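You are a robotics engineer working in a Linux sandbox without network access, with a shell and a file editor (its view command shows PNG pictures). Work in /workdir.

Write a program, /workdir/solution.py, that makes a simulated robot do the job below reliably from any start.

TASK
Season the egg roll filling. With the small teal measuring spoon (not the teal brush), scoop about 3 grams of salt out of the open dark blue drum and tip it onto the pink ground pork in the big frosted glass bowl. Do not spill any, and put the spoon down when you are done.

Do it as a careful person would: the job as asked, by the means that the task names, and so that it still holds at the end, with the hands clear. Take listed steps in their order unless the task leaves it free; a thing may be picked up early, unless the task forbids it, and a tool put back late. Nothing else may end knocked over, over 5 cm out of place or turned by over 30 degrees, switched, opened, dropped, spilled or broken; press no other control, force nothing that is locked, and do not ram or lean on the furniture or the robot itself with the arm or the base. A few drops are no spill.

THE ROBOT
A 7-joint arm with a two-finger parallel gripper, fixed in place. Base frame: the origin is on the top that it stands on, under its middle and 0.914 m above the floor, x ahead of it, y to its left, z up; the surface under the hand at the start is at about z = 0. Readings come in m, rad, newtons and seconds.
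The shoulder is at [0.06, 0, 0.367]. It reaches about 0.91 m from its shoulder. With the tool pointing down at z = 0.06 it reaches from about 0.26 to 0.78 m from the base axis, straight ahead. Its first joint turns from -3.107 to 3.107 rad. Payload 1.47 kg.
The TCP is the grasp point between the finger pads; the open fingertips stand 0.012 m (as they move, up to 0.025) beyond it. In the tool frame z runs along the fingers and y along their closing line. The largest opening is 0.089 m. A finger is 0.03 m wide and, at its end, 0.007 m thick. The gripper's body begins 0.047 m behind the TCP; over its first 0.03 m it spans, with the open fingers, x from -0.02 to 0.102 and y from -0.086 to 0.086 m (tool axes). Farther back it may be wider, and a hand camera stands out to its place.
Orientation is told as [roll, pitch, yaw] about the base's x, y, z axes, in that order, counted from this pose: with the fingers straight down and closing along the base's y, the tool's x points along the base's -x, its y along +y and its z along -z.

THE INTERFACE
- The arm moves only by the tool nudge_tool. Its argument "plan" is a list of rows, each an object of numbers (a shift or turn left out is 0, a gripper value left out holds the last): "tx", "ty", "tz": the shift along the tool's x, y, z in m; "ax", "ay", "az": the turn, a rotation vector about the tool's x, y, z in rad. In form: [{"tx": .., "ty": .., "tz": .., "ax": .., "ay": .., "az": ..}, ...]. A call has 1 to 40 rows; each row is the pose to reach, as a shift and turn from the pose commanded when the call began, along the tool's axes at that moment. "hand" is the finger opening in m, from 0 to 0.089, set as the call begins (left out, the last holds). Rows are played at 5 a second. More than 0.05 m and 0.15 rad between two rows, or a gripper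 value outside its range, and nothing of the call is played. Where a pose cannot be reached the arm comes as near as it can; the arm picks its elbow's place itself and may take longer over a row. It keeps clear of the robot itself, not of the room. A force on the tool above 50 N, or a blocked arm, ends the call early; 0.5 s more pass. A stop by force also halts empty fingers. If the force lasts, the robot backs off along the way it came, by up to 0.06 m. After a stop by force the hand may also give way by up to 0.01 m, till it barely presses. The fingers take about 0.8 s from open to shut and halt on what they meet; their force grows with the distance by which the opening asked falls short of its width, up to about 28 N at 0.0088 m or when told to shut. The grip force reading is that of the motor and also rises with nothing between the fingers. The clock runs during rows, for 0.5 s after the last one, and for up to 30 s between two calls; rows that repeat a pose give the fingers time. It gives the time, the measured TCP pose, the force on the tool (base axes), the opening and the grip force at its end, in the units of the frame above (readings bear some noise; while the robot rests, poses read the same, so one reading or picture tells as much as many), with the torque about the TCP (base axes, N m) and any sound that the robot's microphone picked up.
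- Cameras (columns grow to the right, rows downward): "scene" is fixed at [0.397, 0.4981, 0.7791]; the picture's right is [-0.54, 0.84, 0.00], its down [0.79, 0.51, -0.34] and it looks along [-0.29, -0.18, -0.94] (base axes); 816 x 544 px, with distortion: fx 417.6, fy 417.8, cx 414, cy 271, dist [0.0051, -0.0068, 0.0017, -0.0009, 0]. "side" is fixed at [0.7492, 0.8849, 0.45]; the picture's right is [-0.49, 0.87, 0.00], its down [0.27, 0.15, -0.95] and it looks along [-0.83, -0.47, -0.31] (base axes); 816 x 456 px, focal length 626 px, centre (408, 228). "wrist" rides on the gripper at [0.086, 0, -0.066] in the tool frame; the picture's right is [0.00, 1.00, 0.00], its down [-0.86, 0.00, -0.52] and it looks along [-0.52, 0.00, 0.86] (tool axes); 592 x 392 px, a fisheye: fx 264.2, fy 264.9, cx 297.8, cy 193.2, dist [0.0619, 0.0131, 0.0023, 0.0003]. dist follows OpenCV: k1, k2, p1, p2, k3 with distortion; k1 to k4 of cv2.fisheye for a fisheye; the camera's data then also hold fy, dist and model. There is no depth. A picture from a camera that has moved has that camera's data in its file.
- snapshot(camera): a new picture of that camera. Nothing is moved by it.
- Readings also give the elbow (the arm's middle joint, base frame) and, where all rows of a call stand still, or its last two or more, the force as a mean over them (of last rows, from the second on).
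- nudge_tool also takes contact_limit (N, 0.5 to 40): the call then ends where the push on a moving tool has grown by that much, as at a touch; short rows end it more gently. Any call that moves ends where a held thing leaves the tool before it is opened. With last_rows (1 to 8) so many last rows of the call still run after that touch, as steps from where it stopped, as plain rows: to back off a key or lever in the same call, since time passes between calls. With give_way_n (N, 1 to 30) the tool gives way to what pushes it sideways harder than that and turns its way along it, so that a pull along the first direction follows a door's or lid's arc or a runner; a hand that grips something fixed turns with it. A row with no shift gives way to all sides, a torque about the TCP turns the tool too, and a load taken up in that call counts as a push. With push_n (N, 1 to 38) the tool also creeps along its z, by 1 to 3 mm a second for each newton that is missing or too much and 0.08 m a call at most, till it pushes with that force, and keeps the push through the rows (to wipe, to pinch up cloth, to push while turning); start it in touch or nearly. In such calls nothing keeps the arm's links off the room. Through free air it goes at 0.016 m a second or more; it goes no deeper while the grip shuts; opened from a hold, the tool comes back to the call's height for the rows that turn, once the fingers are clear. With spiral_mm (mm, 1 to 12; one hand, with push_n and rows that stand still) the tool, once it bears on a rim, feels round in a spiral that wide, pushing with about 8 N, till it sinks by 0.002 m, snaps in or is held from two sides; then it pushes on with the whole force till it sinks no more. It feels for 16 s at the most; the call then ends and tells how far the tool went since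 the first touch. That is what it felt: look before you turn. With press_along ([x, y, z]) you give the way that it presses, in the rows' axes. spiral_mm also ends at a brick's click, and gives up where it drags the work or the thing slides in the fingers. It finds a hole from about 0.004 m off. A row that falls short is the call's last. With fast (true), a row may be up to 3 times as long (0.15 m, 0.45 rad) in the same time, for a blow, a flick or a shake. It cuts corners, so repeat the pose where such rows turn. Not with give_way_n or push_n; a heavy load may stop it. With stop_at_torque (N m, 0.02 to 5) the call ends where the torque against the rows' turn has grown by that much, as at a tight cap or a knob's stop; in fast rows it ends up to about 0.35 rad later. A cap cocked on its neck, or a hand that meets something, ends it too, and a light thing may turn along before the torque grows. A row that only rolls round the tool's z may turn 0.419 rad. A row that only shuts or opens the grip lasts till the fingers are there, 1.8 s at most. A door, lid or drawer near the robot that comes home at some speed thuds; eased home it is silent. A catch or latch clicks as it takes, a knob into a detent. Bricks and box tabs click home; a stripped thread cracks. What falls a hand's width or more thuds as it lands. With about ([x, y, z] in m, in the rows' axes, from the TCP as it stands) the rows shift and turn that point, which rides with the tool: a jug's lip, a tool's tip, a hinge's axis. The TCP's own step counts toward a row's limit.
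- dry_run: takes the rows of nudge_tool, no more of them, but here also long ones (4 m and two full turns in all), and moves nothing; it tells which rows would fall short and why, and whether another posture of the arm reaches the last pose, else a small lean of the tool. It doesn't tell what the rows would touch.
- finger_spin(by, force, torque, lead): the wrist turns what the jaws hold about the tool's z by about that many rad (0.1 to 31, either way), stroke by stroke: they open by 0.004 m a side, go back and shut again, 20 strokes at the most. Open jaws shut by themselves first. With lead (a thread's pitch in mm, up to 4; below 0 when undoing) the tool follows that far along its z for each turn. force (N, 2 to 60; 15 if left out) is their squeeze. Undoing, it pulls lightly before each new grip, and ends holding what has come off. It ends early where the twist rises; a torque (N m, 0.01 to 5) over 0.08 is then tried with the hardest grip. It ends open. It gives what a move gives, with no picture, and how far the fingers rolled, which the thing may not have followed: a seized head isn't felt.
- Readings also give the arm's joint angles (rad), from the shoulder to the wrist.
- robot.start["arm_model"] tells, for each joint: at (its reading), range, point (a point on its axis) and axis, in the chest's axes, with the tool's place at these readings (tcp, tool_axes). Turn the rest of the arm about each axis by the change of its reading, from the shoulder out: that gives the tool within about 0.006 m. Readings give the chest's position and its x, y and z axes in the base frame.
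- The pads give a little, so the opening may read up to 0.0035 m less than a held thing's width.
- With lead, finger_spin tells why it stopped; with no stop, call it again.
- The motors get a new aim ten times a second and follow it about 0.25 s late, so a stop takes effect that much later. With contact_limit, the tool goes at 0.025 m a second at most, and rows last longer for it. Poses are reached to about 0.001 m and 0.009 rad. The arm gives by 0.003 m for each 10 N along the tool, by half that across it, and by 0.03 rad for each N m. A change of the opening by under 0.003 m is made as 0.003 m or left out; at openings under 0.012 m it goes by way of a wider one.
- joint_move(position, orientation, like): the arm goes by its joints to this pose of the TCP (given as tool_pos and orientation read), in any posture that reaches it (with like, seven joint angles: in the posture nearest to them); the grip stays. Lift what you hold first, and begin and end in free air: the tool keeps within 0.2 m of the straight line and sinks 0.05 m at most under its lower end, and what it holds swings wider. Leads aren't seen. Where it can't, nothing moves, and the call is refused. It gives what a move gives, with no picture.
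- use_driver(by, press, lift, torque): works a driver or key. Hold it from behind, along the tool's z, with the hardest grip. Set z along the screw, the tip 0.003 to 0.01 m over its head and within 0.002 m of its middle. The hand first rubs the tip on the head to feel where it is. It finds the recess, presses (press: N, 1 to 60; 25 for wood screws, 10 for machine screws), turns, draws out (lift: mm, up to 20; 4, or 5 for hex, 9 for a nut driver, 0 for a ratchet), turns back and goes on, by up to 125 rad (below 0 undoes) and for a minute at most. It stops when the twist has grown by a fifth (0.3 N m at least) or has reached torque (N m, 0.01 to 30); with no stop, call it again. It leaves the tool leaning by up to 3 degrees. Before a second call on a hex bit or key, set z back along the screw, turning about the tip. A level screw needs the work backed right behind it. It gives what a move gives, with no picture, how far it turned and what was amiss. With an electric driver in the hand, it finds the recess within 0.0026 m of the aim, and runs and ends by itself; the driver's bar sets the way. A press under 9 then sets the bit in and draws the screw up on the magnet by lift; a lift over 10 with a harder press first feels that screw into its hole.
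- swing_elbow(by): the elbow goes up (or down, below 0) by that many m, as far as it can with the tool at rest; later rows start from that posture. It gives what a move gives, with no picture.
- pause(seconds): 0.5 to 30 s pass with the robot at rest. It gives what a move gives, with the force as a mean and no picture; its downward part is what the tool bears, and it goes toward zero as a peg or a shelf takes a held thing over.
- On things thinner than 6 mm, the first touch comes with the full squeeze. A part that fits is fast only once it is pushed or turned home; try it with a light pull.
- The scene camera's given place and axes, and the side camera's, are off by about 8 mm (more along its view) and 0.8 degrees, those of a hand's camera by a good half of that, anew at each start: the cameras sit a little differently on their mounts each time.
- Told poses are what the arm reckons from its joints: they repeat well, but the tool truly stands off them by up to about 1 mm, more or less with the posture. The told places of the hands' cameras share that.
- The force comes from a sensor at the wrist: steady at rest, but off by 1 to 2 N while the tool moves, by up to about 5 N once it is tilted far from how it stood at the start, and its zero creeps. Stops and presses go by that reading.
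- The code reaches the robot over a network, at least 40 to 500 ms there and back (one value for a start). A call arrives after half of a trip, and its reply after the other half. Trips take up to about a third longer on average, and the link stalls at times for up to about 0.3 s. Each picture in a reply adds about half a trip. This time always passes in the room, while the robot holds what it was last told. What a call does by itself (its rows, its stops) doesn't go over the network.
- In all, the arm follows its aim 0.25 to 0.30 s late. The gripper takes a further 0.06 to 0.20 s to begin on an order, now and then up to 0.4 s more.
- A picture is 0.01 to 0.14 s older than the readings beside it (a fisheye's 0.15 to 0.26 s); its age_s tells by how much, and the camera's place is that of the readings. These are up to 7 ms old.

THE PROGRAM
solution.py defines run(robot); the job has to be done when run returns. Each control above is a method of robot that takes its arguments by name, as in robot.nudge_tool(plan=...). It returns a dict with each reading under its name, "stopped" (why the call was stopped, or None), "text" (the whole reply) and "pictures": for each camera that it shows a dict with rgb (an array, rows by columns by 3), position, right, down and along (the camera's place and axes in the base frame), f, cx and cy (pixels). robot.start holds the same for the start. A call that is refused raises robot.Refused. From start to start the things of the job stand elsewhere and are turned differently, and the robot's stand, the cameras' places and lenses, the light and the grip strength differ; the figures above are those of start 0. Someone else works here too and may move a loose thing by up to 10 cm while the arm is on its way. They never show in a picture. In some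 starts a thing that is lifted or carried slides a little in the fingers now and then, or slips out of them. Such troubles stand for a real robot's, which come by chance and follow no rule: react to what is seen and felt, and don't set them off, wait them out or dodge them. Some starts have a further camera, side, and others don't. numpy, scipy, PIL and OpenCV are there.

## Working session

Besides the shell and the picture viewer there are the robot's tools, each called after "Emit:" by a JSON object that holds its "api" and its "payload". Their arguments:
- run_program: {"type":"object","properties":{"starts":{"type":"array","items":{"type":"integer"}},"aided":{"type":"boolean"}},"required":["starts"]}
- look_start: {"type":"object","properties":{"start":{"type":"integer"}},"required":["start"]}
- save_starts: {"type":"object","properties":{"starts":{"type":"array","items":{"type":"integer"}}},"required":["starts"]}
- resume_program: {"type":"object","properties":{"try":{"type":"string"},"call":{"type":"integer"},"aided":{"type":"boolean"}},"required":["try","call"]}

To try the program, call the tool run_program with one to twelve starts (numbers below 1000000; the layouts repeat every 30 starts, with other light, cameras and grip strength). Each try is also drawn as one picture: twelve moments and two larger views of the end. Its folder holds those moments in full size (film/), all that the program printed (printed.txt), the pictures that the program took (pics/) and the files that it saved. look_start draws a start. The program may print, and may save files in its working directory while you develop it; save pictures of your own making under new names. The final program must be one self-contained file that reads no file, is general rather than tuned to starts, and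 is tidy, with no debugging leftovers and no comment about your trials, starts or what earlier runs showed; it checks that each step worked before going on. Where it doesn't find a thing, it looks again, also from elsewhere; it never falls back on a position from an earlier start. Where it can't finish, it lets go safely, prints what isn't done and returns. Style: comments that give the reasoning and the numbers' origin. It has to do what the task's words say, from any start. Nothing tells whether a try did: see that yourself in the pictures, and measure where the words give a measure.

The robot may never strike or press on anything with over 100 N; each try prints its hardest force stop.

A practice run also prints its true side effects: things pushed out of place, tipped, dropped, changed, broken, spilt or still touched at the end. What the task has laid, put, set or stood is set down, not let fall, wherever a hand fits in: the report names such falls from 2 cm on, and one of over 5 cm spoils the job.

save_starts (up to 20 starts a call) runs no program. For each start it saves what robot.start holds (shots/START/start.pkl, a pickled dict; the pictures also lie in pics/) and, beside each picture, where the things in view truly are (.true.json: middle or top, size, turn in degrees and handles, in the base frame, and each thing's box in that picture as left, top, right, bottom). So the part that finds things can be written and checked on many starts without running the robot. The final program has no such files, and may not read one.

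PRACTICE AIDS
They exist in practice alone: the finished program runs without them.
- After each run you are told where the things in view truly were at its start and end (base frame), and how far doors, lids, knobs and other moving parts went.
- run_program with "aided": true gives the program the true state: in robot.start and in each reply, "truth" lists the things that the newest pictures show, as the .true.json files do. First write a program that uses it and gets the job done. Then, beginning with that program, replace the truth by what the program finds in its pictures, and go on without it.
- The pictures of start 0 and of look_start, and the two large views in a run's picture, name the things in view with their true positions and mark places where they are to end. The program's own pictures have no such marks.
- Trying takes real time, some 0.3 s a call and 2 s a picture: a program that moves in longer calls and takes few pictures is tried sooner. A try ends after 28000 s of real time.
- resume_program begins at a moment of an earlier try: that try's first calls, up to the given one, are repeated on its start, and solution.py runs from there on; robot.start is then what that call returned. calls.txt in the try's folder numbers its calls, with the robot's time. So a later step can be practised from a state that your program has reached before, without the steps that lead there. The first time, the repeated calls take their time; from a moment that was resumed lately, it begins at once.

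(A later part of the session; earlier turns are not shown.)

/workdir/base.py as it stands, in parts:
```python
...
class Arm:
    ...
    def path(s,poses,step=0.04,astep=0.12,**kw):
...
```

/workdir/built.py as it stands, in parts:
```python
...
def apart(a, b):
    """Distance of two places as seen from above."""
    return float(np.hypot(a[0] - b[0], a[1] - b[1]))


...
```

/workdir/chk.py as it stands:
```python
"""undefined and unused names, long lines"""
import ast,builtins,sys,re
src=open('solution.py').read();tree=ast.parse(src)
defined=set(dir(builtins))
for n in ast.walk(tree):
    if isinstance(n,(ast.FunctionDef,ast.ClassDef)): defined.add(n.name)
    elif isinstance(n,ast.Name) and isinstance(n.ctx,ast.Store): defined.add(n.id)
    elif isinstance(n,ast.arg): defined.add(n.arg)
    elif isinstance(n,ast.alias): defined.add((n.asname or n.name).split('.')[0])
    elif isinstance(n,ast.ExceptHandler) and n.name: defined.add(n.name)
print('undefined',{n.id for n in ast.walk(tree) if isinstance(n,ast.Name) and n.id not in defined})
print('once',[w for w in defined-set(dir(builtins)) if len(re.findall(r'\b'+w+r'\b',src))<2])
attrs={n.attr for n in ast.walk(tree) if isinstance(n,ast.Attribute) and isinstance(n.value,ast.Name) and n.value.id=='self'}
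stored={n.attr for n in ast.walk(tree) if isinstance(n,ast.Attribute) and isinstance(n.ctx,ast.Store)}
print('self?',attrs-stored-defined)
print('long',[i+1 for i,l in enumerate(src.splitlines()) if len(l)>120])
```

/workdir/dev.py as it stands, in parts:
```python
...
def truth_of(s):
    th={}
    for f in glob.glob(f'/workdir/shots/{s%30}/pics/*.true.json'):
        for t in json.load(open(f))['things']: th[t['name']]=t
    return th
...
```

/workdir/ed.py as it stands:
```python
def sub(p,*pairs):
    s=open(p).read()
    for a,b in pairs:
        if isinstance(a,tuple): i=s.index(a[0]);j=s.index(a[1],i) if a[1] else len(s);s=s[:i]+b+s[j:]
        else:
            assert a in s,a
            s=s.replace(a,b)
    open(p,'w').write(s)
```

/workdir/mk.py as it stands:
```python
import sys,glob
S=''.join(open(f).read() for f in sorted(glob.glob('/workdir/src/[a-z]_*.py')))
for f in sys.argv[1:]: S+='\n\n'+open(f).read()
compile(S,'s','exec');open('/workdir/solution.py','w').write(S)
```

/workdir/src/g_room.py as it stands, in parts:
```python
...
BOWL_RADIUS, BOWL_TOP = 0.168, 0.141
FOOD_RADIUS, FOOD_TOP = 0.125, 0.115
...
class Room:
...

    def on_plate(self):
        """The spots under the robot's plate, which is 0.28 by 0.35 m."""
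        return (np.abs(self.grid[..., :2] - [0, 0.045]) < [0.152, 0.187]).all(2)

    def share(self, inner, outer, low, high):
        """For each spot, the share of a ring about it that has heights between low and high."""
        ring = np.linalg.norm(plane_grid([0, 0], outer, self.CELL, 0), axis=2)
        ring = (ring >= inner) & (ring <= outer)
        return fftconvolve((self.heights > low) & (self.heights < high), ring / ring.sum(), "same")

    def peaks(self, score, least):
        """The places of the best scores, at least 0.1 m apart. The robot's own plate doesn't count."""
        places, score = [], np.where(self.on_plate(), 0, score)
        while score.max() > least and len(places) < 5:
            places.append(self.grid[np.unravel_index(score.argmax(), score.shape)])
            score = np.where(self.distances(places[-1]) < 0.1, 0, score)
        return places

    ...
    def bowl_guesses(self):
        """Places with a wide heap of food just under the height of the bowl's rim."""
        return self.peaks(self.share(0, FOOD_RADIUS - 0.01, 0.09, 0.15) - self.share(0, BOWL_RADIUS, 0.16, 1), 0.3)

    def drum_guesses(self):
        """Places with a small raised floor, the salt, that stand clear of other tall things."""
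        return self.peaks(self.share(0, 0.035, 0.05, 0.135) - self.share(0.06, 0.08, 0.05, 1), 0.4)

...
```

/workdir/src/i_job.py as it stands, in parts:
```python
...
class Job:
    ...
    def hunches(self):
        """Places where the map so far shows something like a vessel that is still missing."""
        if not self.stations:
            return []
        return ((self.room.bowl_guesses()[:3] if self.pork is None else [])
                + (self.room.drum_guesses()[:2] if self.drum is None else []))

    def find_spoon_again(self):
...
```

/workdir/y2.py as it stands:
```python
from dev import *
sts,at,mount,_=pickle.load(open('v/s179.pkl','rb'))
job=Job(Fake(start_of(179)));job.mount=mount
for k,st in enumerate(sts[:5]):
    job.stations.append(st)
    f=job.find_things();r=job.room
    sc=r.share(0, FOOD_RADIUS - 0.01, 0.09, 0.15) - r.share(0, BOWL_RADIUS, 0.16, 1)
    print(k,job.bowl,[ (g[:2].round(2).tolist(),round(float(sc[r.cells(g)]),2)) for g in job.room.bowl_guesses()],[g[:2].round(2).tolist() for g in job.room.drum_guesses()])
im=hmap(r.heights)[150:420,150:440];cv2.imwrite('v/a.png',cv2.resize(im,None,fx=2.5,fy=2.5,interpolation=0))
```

```bash
cd /workdir && python - <<'E'
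from ed import sub
sub('src/g_room.py',
('''    def peaks(self, score, least):
        """The places of the best scores, at least 0.1 m apart. The robot's own plate doesn't count."""
        places, score = [], np.where(self.on_plate(), 0, score)
''','''    def peaks(self, score, least, margin):
        """The places of the best scores, at least 0.1 m apart and that margin off the robot's own plate."""
        places, score = [], np.where(self.on_plate(margin), 0, score)
'''),
('''    def on_plate(self):''','''    def on_plate(self, margin=0.0):'''),
('''[0, 0.045]) < [0.152, 0.187]).all(2)''','''[0, 0.045]) - margin < [0.152, 0.187]).all(2)'''),
('''        return self.peaks(self.share(0, FOOD_RADIUS - 0.01, 0.09, 0.15) - self.share(0, BOWL_RADIUS, 0.16, 1), 0.3)
''','''        heap = self.share(0, FOOD_RADIUS - 0.01, 0.09, 0.15)
        return self.peaks(heap - self.share(0, BOWL_RADIUS, 0.16, 1), 0.3, 0.1)
'''),
('''self.share(0.06, 0.08, 0.05, 1), 0.4)''','''self.share(0.06, 0.08, 0.05, 1), 0.4, 0.01)'''))
sub('src/i_job.py',
('''        return ((self.room.bowl_guesses()[:3] if self.pork is None else [])
                + (self.room.drum_guesses()[:2] if self.drum is None else []))
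''','''        bowls = self.room.bowl_guesses() if self.pork is None else []
        drums = self.room.drum_guesses() if self.drum is None else []
        return bowls[:3] + drums + bowls[3:]
'''))
E
python y2.py; python - <<'E'
import sys;sys.path.insert(0,'/workdir')
from dev import *
for s in range(30):
    t=truth_of(s)
    b=t.get('frosted glass bowl');d=t.get('salt drum')
    f=lambda t: None if t is None else round(float(np.max(np.abs(np.array(t['centre'][:2])-[0,.045])-[.152,.187])),2)
    print(s,f(b),f(d),end=' | ')
E
```

```text
0 None [([0.14, 0.53], 0.4), ([0.05, 0.5], 0.35), ([0.28, 0.46], 0.33)] [[-0.09, 0.61], [0.49, 0.13], [0.2, 0.36], [0.38, 0.46], [0.02, 0.57]]
1 None [([0.42, 0.43], 0.49), ([0.32, 0.47], 0.42), ([0.14, 0.53], 0.41), ([0.04, 0.49], 0.35), ([0.42, 0.33], 0.34)] [[0.51, 0.14], [0.19, 0.34], [-0.09, 0.61], [0.49, 0.35], [0.37, 0.48]]
2 None [([0.42, 0.43], 0.51), ([0.14, 0.53], 0.44), ([0.32, 0.47], 0.41), ([0.43, 0.33], 0.37), ([0.08, 0.45], 0.37)] [[0.51, 0.14], [0.2, 0.34], [-0.09, 0.61], [0.49, 0.35], [0.37, 0.48]]
3 None [([0.42, 0.43], 0.51), ([0.13, 0.52], 0.44), ([0.32, 0.47], 0.41), ([0.42, 0.33], 0.37), ([0.07, 0.44], 0.36)] [[0.52, 0.14], [0.2, 0.34], [-0.09, 0.61], [0.49, 0.35], [0.37, 0.48]]
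4 None [([-0.04, 0.69], 0.61), ([0.42, 0.44], 0.59), ([0.34, 0.5], 0.57), ([0.09, 0.57], 0.46), ([-0.01, 0.59], 0.44)] [[0.2, 0.34], [0.52, 0.14], [0.5, 0.34], [0.39, 0.55], [-0.12, 0.6]]
0 0.44 0.23 | 1 0.44 0.23 | 2 0.44 0.23 | 3 0.3 0.29 | 4 0.31 0.32 | 5 0.44 0.23 | 6 0.31 0.32 | 7 0.44 0.23 | 8 0.44 0.23 | 9 0.44 0.23 | 10 0.44 0.23 | 11 0.31 0.32 | 12 0.31 0.32 | 13 0.31 0.32 | 14 0.69 0.71 | 15 0.44 0.23 | 16 0.44 0.23 | 17 0.31 0.32 | 18 0.31 0.32 | 19 0.44 0.23 | 20 0.31 0.32 | 21 0.34 0.36 | 22 0.44 0.23 | 23 0.52 0.31 | 24 0.31 0.32 | 25 0.31 0.32 | 26 0.31 0.32 | 27 0.44 0.23 | 28 0.31 0.32 | 29 0.34 0.36 | 
```

```bash
cd /workdir && cat fin.py && python fin.py 057
```

```text
"""fin.py RUNS: the last load of each run, as weighed over the drum and as seen over the bowl"""
from cups import *
ims=[];L=[]
for r in sys.argv[1:]:
    for run in sorted(glob.glob('runs/'+r+'*')):
        try: C=cups(run)
        except Exception as e: print(run,e);continue
        n=[count_grains(v,p) for k,v,p in C];full=[i for i,x in enumerate(n) if x>3]
        if len(full)<2: print(run,'none');continue
        i=full[-1]
        for j in (i-1,i):
            ims.append(cv2.resize(crop(C[j][1],C[j][2],180),(180,180)));L.append(f"{run.split('start')[1]} {n[j]:.1f}")
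        print(run[5:],round(n[i-1],1),round(n[i],1),'after',np.round(n[i+1:],1))
mont(ims,'v/a.png',8,1,L)
057_start172 10.3 10.8 after [0.1]
057_start173 11.9 12.8 after [0.2]
057_start174 9.7 11.1 after [0.]
057_start175 10.2 10.3 after [0.1]
057_start176 10.9 11.6 after [0.]
057_start177 10.9 11.9 after [0.1]
057_start178 8.9 9.2 after [0.2]
runs/057_start179 none
057_start180 8.5 9.8 after [0.8]
057_start181 12.1 11.9 after [0.1]
057_start182 11.4 12.1 after [0.]
057_start194 10.8 10.0 after [0.1]
```

View /workdir/v/a.png

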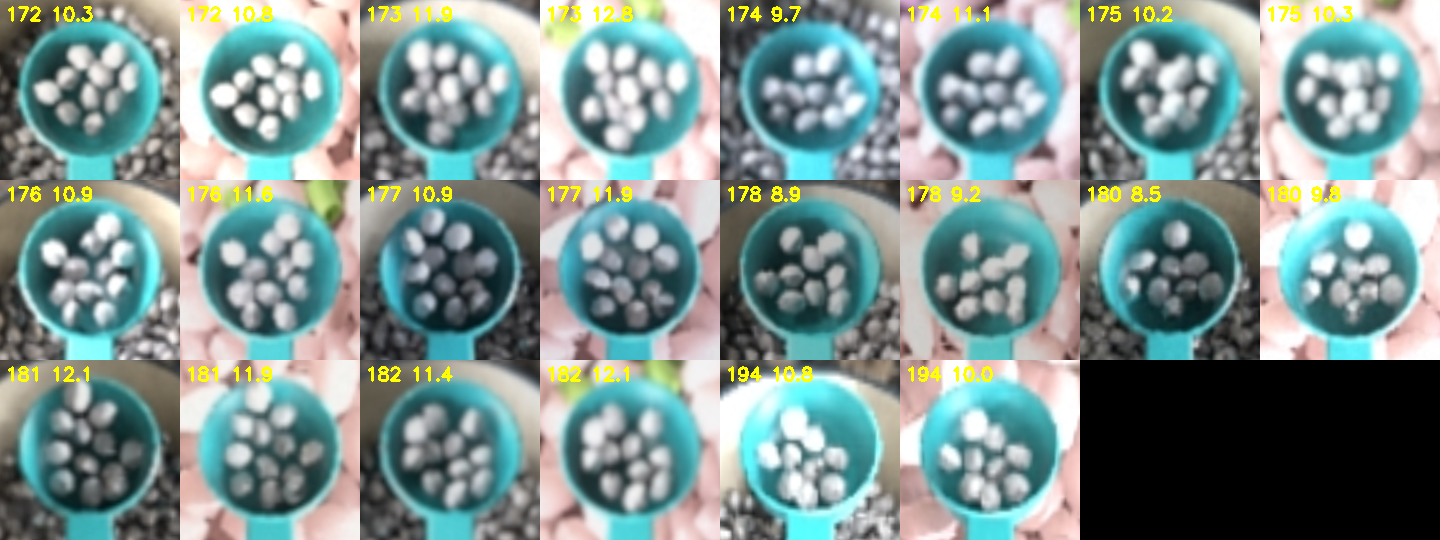

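```bash
cd /workdir && cat src/f_spoon.py; cat cups.py
```

```text
# The spoon's frame: origin in the middle of the cup's rim, axes as in spoon_axes. The sizes are
# measured in close pictures; the handle's top lies in the plane of the rim.
CUP_RADIUS, CUP_DEPTH = 0.0155, 0.0145
REST_DIP = rad(-5)   # lying on the counter, it rests on the cup's bottom and the handle's end


def lying(cup, azimuth):
    """The pose of the spoon on the counter."""
    return Pose(level(cup, CUP_DEPTH), spoon_axes(azimuth, REST_DIP))


def is_raised(spoon):
    """Whether it lies on or in something taller than the cutting board, as it may after a fall."""
    return spoon.p[2] > 0.04


def handle_width(back):
    return np.interp(back, (0.015, 0.106), (0.0104, 0.0166))


def handle_outline():
    side = [[-back, handle_width(back) / 2, 0] for back in np.linspace(0.018, 0.102, 15)]
    end = [[-0.1062, 0, 0] + 0.0083 * heading(a) for a in rad(np.arange(90, 271, 20))]
    return np.vstack([side, end, np.multiply(side[::-1], [1, -1, 1])])


# Points round the spoon's edge in its own frame, in order; and fewer of them, with the cup's underside.
CUP_OUTLINE = np.array([CUP_RADIUS * heading(a) for a in rad(np.arange(-150, 151, 10))])
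OUTLINE = np.vstack([CUP_OUTLINE, handle_outline()])
SPOON_BODY = np.vstack([OUTLINE[::2], CUP_OUTLINE[::3] * 0.7 - UP * 0.009, [-UP * CUP_DEPTH]])


# ------------------------------------------------------------------ seeing the spoon

# How far the spoon may be off a guess, along and about its own axes (m, rad).
LYING = np.array([0.01, 0.01, 1e-5, 1e-4, 1e-4, 0.1])
LEVEL = np.array([0.01, 0.01, 0.01, 0.01, 0.03, 0.1])
FALLEN = np.array([0.01, 0.01, 0.02, 0.1, 0.3, 0.1])
HELD = np.array([0.01, 0.002, 0.0002, 0.03, 0.05, 0.03])   # it can only slide along its handle and droop


def teal(view):
    """How far red lies below green and blue, in grey levels and as a share of the brightness.

    The spoon has a share of about 0.7, or 0.3 through the glass; grey things have about 0."""
    r, g, b = cv2.GaussianBlur(view.rgb.astype(np.float32), (0, 0), 0.7).transpose(2, 0, 1)
    excess = np.minimum(g, b) - r
    return excess, excess / (np.maximum(g, b) + 12)


def teal_edge_distance(view):
    """Pixels from the edge of teal things, below zero inside. The edge lies at half the excess."""
    excess, share = teal(view)
    strong = np.where(share > 0.22, excess, 0)
    inside = (excess > 0.45 * cv2.dilate(strong, np.ones((5, 5)))) & (cv2.dilate(strong, np.ones((3, 3))) > 12)
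    inside = ndimage.binary_fill_holes(inside)
    signed = ndimage.distance_transform_edt(~inside) - ndimage.distance_transform_edt(inside)
    return ndimage.gaussian_filter(signed - 0.5 * np.sign(signed), 0.7)


def fit_spoon(views, guess, slack, pivot=None):
    """Moves the spoon's outline onto the teal edges in the views.

    slack is how far it may be off the guess, along and about its own axes; it turns about the
    pivot, or else about its cup. Gives the pose and, for each view, the share of the outline in
    sight that lies on an edge."""
    about = np.zeros(3) if pivot is None else guess.inv().apply(pivot)
    fields = [teal_edge_distance(view) for view in views]
    seen = [view.sample(guess.apply(OUTLINE)[None])[1][0] for view in views]

    def pose_at(x):
        R = turn(x[3:] * slack[3:])
        return guess @ Pose(about + R @ (x[:3] * slack[:3] - about), R)

    def misses(x):
        points = pose_at(x).apply(OUTLINE)
        return [ndimage.map_coordinates(field, view.pixels(points[ok]).T[::-1], order=1, mode="nearest")
                for view, field, ok in zip(views, fields, seen)]

    def cost(x, scale):
        miss = np.concatenate(misses(x))
        return np.concatenate([miss / np.hypot(1, miss / scale), x])   # hidden stretches stop pulling

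    x = np.zeros(6)
    for scale in (12, 4, 1.2):   # px
        x = least_squares(cost, x, args=(scale,), max_nfev=30).x
    return pose_at(x), np.array([(np.abs(m) < 1.3).sum() / max(len(m), 0.6 * len(OUTLINE)) for m in misses(x)])


def spoon_shapes(view, z):
    """Poses at the height z where the view shows a teal patch of about the spoon's shape."""
    cell, half = 0.002, 0.075
    excess, share = teal(view)
    grid = plane_grid(view.pose.p, 0.7, cell, z)
    flat, valid = view.sample(grid, np.where(share > 0.18, excess, 0).astype(np.float32))
    flat *= valid
    patches, count = ndimage.label(flat > 25)
    found = []
    for index in range(1, count + 1):
        spots, weights = grid[patches == index], flat[patches == index]
        if not 0.0007 < len(spots) * cell ** 2 < 0.005:   # m2; the spoon covers 0.002
            continue
        middle = spots.mean(0)
        long_way = azimuth_of(np.linalg.svd(spots - middle, full_matrices=False)[2][0])
        near = view.sample(plane_grid(middle, half + 0.04, cell, z), excess)[0].clip(0, np.median(weights))
        best = (0, None)
        for azimuth in np.add.outer([0, np.pi], rad(np.arange(-6, 7, 3))).ravel() + long_way:
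            shape = np.zeros((2 * round(half / cell) + 1,) * 2, np.uint8)
            edge = ((OUTLINE + [0.05, 0, 0]) @ spoon_axes(azimuth).T)[:, 1::-1] / cell + len(shape) // 2
            cv2.fillPoly(shape, [np.rint(edge * 16).astype(np.int32)], 255, cv2.LINE_AA, 4)
            fit = cv2.matchTemplate(near, shape.astype(np.float32), cv2.TM_CCOEFF_NORMED)
            shift = (np.array(np.unravel_index(fit.argmax(), fit.shape)) - len(fit) // 2) * cell
            if fit.max() > best[0]:
                cup = level(middle[:2] + shift, z) + 0.05 * heading(azimuth)
                best = (fit.max(), Pose(cup, spoon_axes(azimuth, REST_DIP)))
        if best[0] > 0.55:
            found.append(best)
    return found


def find_spoon(views, vessel=None):
    """The pose of the spoon that at least two of the views agree on, or None.

    It is looked for on the counter and the board; or, given a vessel's place, fallen into that.
    The brush is teal too, but has another outline and leans in its cup."""
    z, slack, least = (0.01, LEVEL, 0.75) if vessel is None else (FOOD_TOP, FALLEN, 0.85)
    tried, best = [], (0, None)
    for _, guess in sorted((guess for view in views for guess in spoon_shapes(view, z)), key=lambda pair: -pair[0]):
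        if any(apart(guess.p, other.p) < 0.015 for other in tried) or len(tried) > 5:
            continue
        tried.append(guess)
        pose, shares = fit_spoon(views, guess, slack)
        clear = [view for view, share in zip(views, shares) if share > least]
        likely = not is_raised(pose) if vessel is None else is_raised(pose) and apart(pose.p, vessel) < BOWL_RADIUS
        if likely and len(clear) >= 2 and np.sort(shares)[-2:].sum() > best[0]:
            flat = pose.p[2] < CUP_DEPTH + 0.01   # on the counter, whose height is known better than it is seen
            pose = lying(pose.p, azimuth_of(pose.R[:, 0])) if flat else pose
            best = (np.sort(shares)[-2:].sum(), fit_spoon(clear, pose, LYING if flat else slack)[0])
    return best[1]


def is_upside_down(view, spoon):
    """Whether the view shows the cup's dome, which is as bright as the handle and fades towards its edge.

    The hollow side has a lip that is brighter than the wall within, by 6 % at least nearly all round."""
    def brightness(points):
        return view.sample(spoon.apply(points))[0][..., 1:].mean(2)

    spokes = brightness(CUP_OUTLINE[:, None] * np.linspace(0.7, 1.06, 23)[:, None])
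    lip = np.percentile((spokes / np.minimum.accumulate(spokes + 1, 1)).max(1), 25)
    return lip < 1.045 and spokes[:, 0].mean() > 0.8 * brightness(plane_grid([-0.025, 0], 0.004, 0.001, 0)).mean()


def count_grains(view, spoon):
    """How many grains lie in the level cup, to about one grain.

    It is the mean of two counts that err in different ways: the bright spots of a grain's size
    (6 mm), and the area that isn't teal, of which each grain covers 24.4 mm2."""
    cell = 0.0003
    grid = plane_grid([0, 0], CUP_RADIUS + 0.004, cell, 0)
    from_rim = CUP_RADIUS - np.linalg.norm(grid, axis=2)
    flat, valid = view.sample(spoon.apply(grid))
    inside = valid & (from_rim > 0.001)
    red = flat[..., 0].astype(float)
    ratio = red / (flat[..., 1:].mean(2) + 5)
    bare = np.percentile(ratio[from_rim > 0.001], 15)   # the cup's own colour in this light
    white = (ratio - bare) / (1 - bare)
    area = ndimage.binary_opening(inside & (white > 0.55), iterations=3).sum() * cell ** 2
    spots = -ndimage.gaussian_laplace(red * (from_rim > cell), 0.0012 / cell)
    near = np.linalg.norm(plane_grid([0, 0], 6, 1, 0), axis=2) <= 6
    peaks = (spots == ndimage.maximum_filter(spots, footprint=near)) & (spots > 0) & inside
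    return (area / 24.4e-6 + (peaks & (ndimage.gaussian_filter(white, 2) > 0.75)).sum()) / 2
"""cups.py RUN... : rectified close-ups of the held cup, with reading"""
from dev import *
def cups(run,first=0):
    f=f'v/C{os.path.basename(run)}.pkl'
    if os.path.exists(f): return pickle.load(open(f,'rb'))
    s,V=wrist_views(run,0.015);out=[]
    resumed=not os.path.exists(run+"/pics/000_wrist.png")
    try: mount=Pose([0,0,0],np.eye(3)) if resumed else replay(run,4).mount
    except Exception: mount=pickle.load(open(f'v/J{os.path.basename(run)}_0.pkl','rb'))[1]
    sp=Pose([0,0,CUP_DEPTH],spoon_axes(0,REST_DIP));hold=None
    H=[grasp_pose(sp,Grasp(b,0,rad(l),0)).inv()@sp for l in (45,60,30) for b in (.075,.055,.04)]
    for k,v in enumerate(V):
        if k<12 and not resumed: continue
        v.pose=v.told@mount;best=(None,[0])
        if (teal(v)[1][250:330,280:320]>.3).mean()<.3: continue
        for h in ([hold] if hold else [])+H:
            r=fit_spoon([v],v.tool@h,np.array([.01,.003,.004,.03,.08,.03]))
            if r[1][0]>best[1][0]: best=r
            if best[1][0]>.85: break
        if best[1][0]>.6:
            hold=v.tool.inv()@best[0];out.append((k,v,best[0]))
    pickle.dump(out,open(f,'wb'));return out
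def crop(v,p,n=150): return v.sample(p.apply(plane_grid([0,0],.0195,.039/n,0)))[0][::-1,::-1,::-1].copy()
if __name__=='__main__':
    ims=[];L=[]
    for r in sys.argv[1:]:
        for run in sorted(glob.glob('runs/'+r+'*')):
            for k,v,p in cups(run):
                ims.append(crop(v,p,140));L.append(f"{run.split('start')[1]}:{k} {count_grains(v,p):.1f}")
    mont(ims,'v/a.png',10,1,L)
```

```bash
cd /workdir && python mk.py tr.py && python chk.py && python -c "import solution"
```

```text
undefined set()
once ['__getattr__', '__matmul__']
self? set()
long [1767, 1770, 1774, 1784]
```

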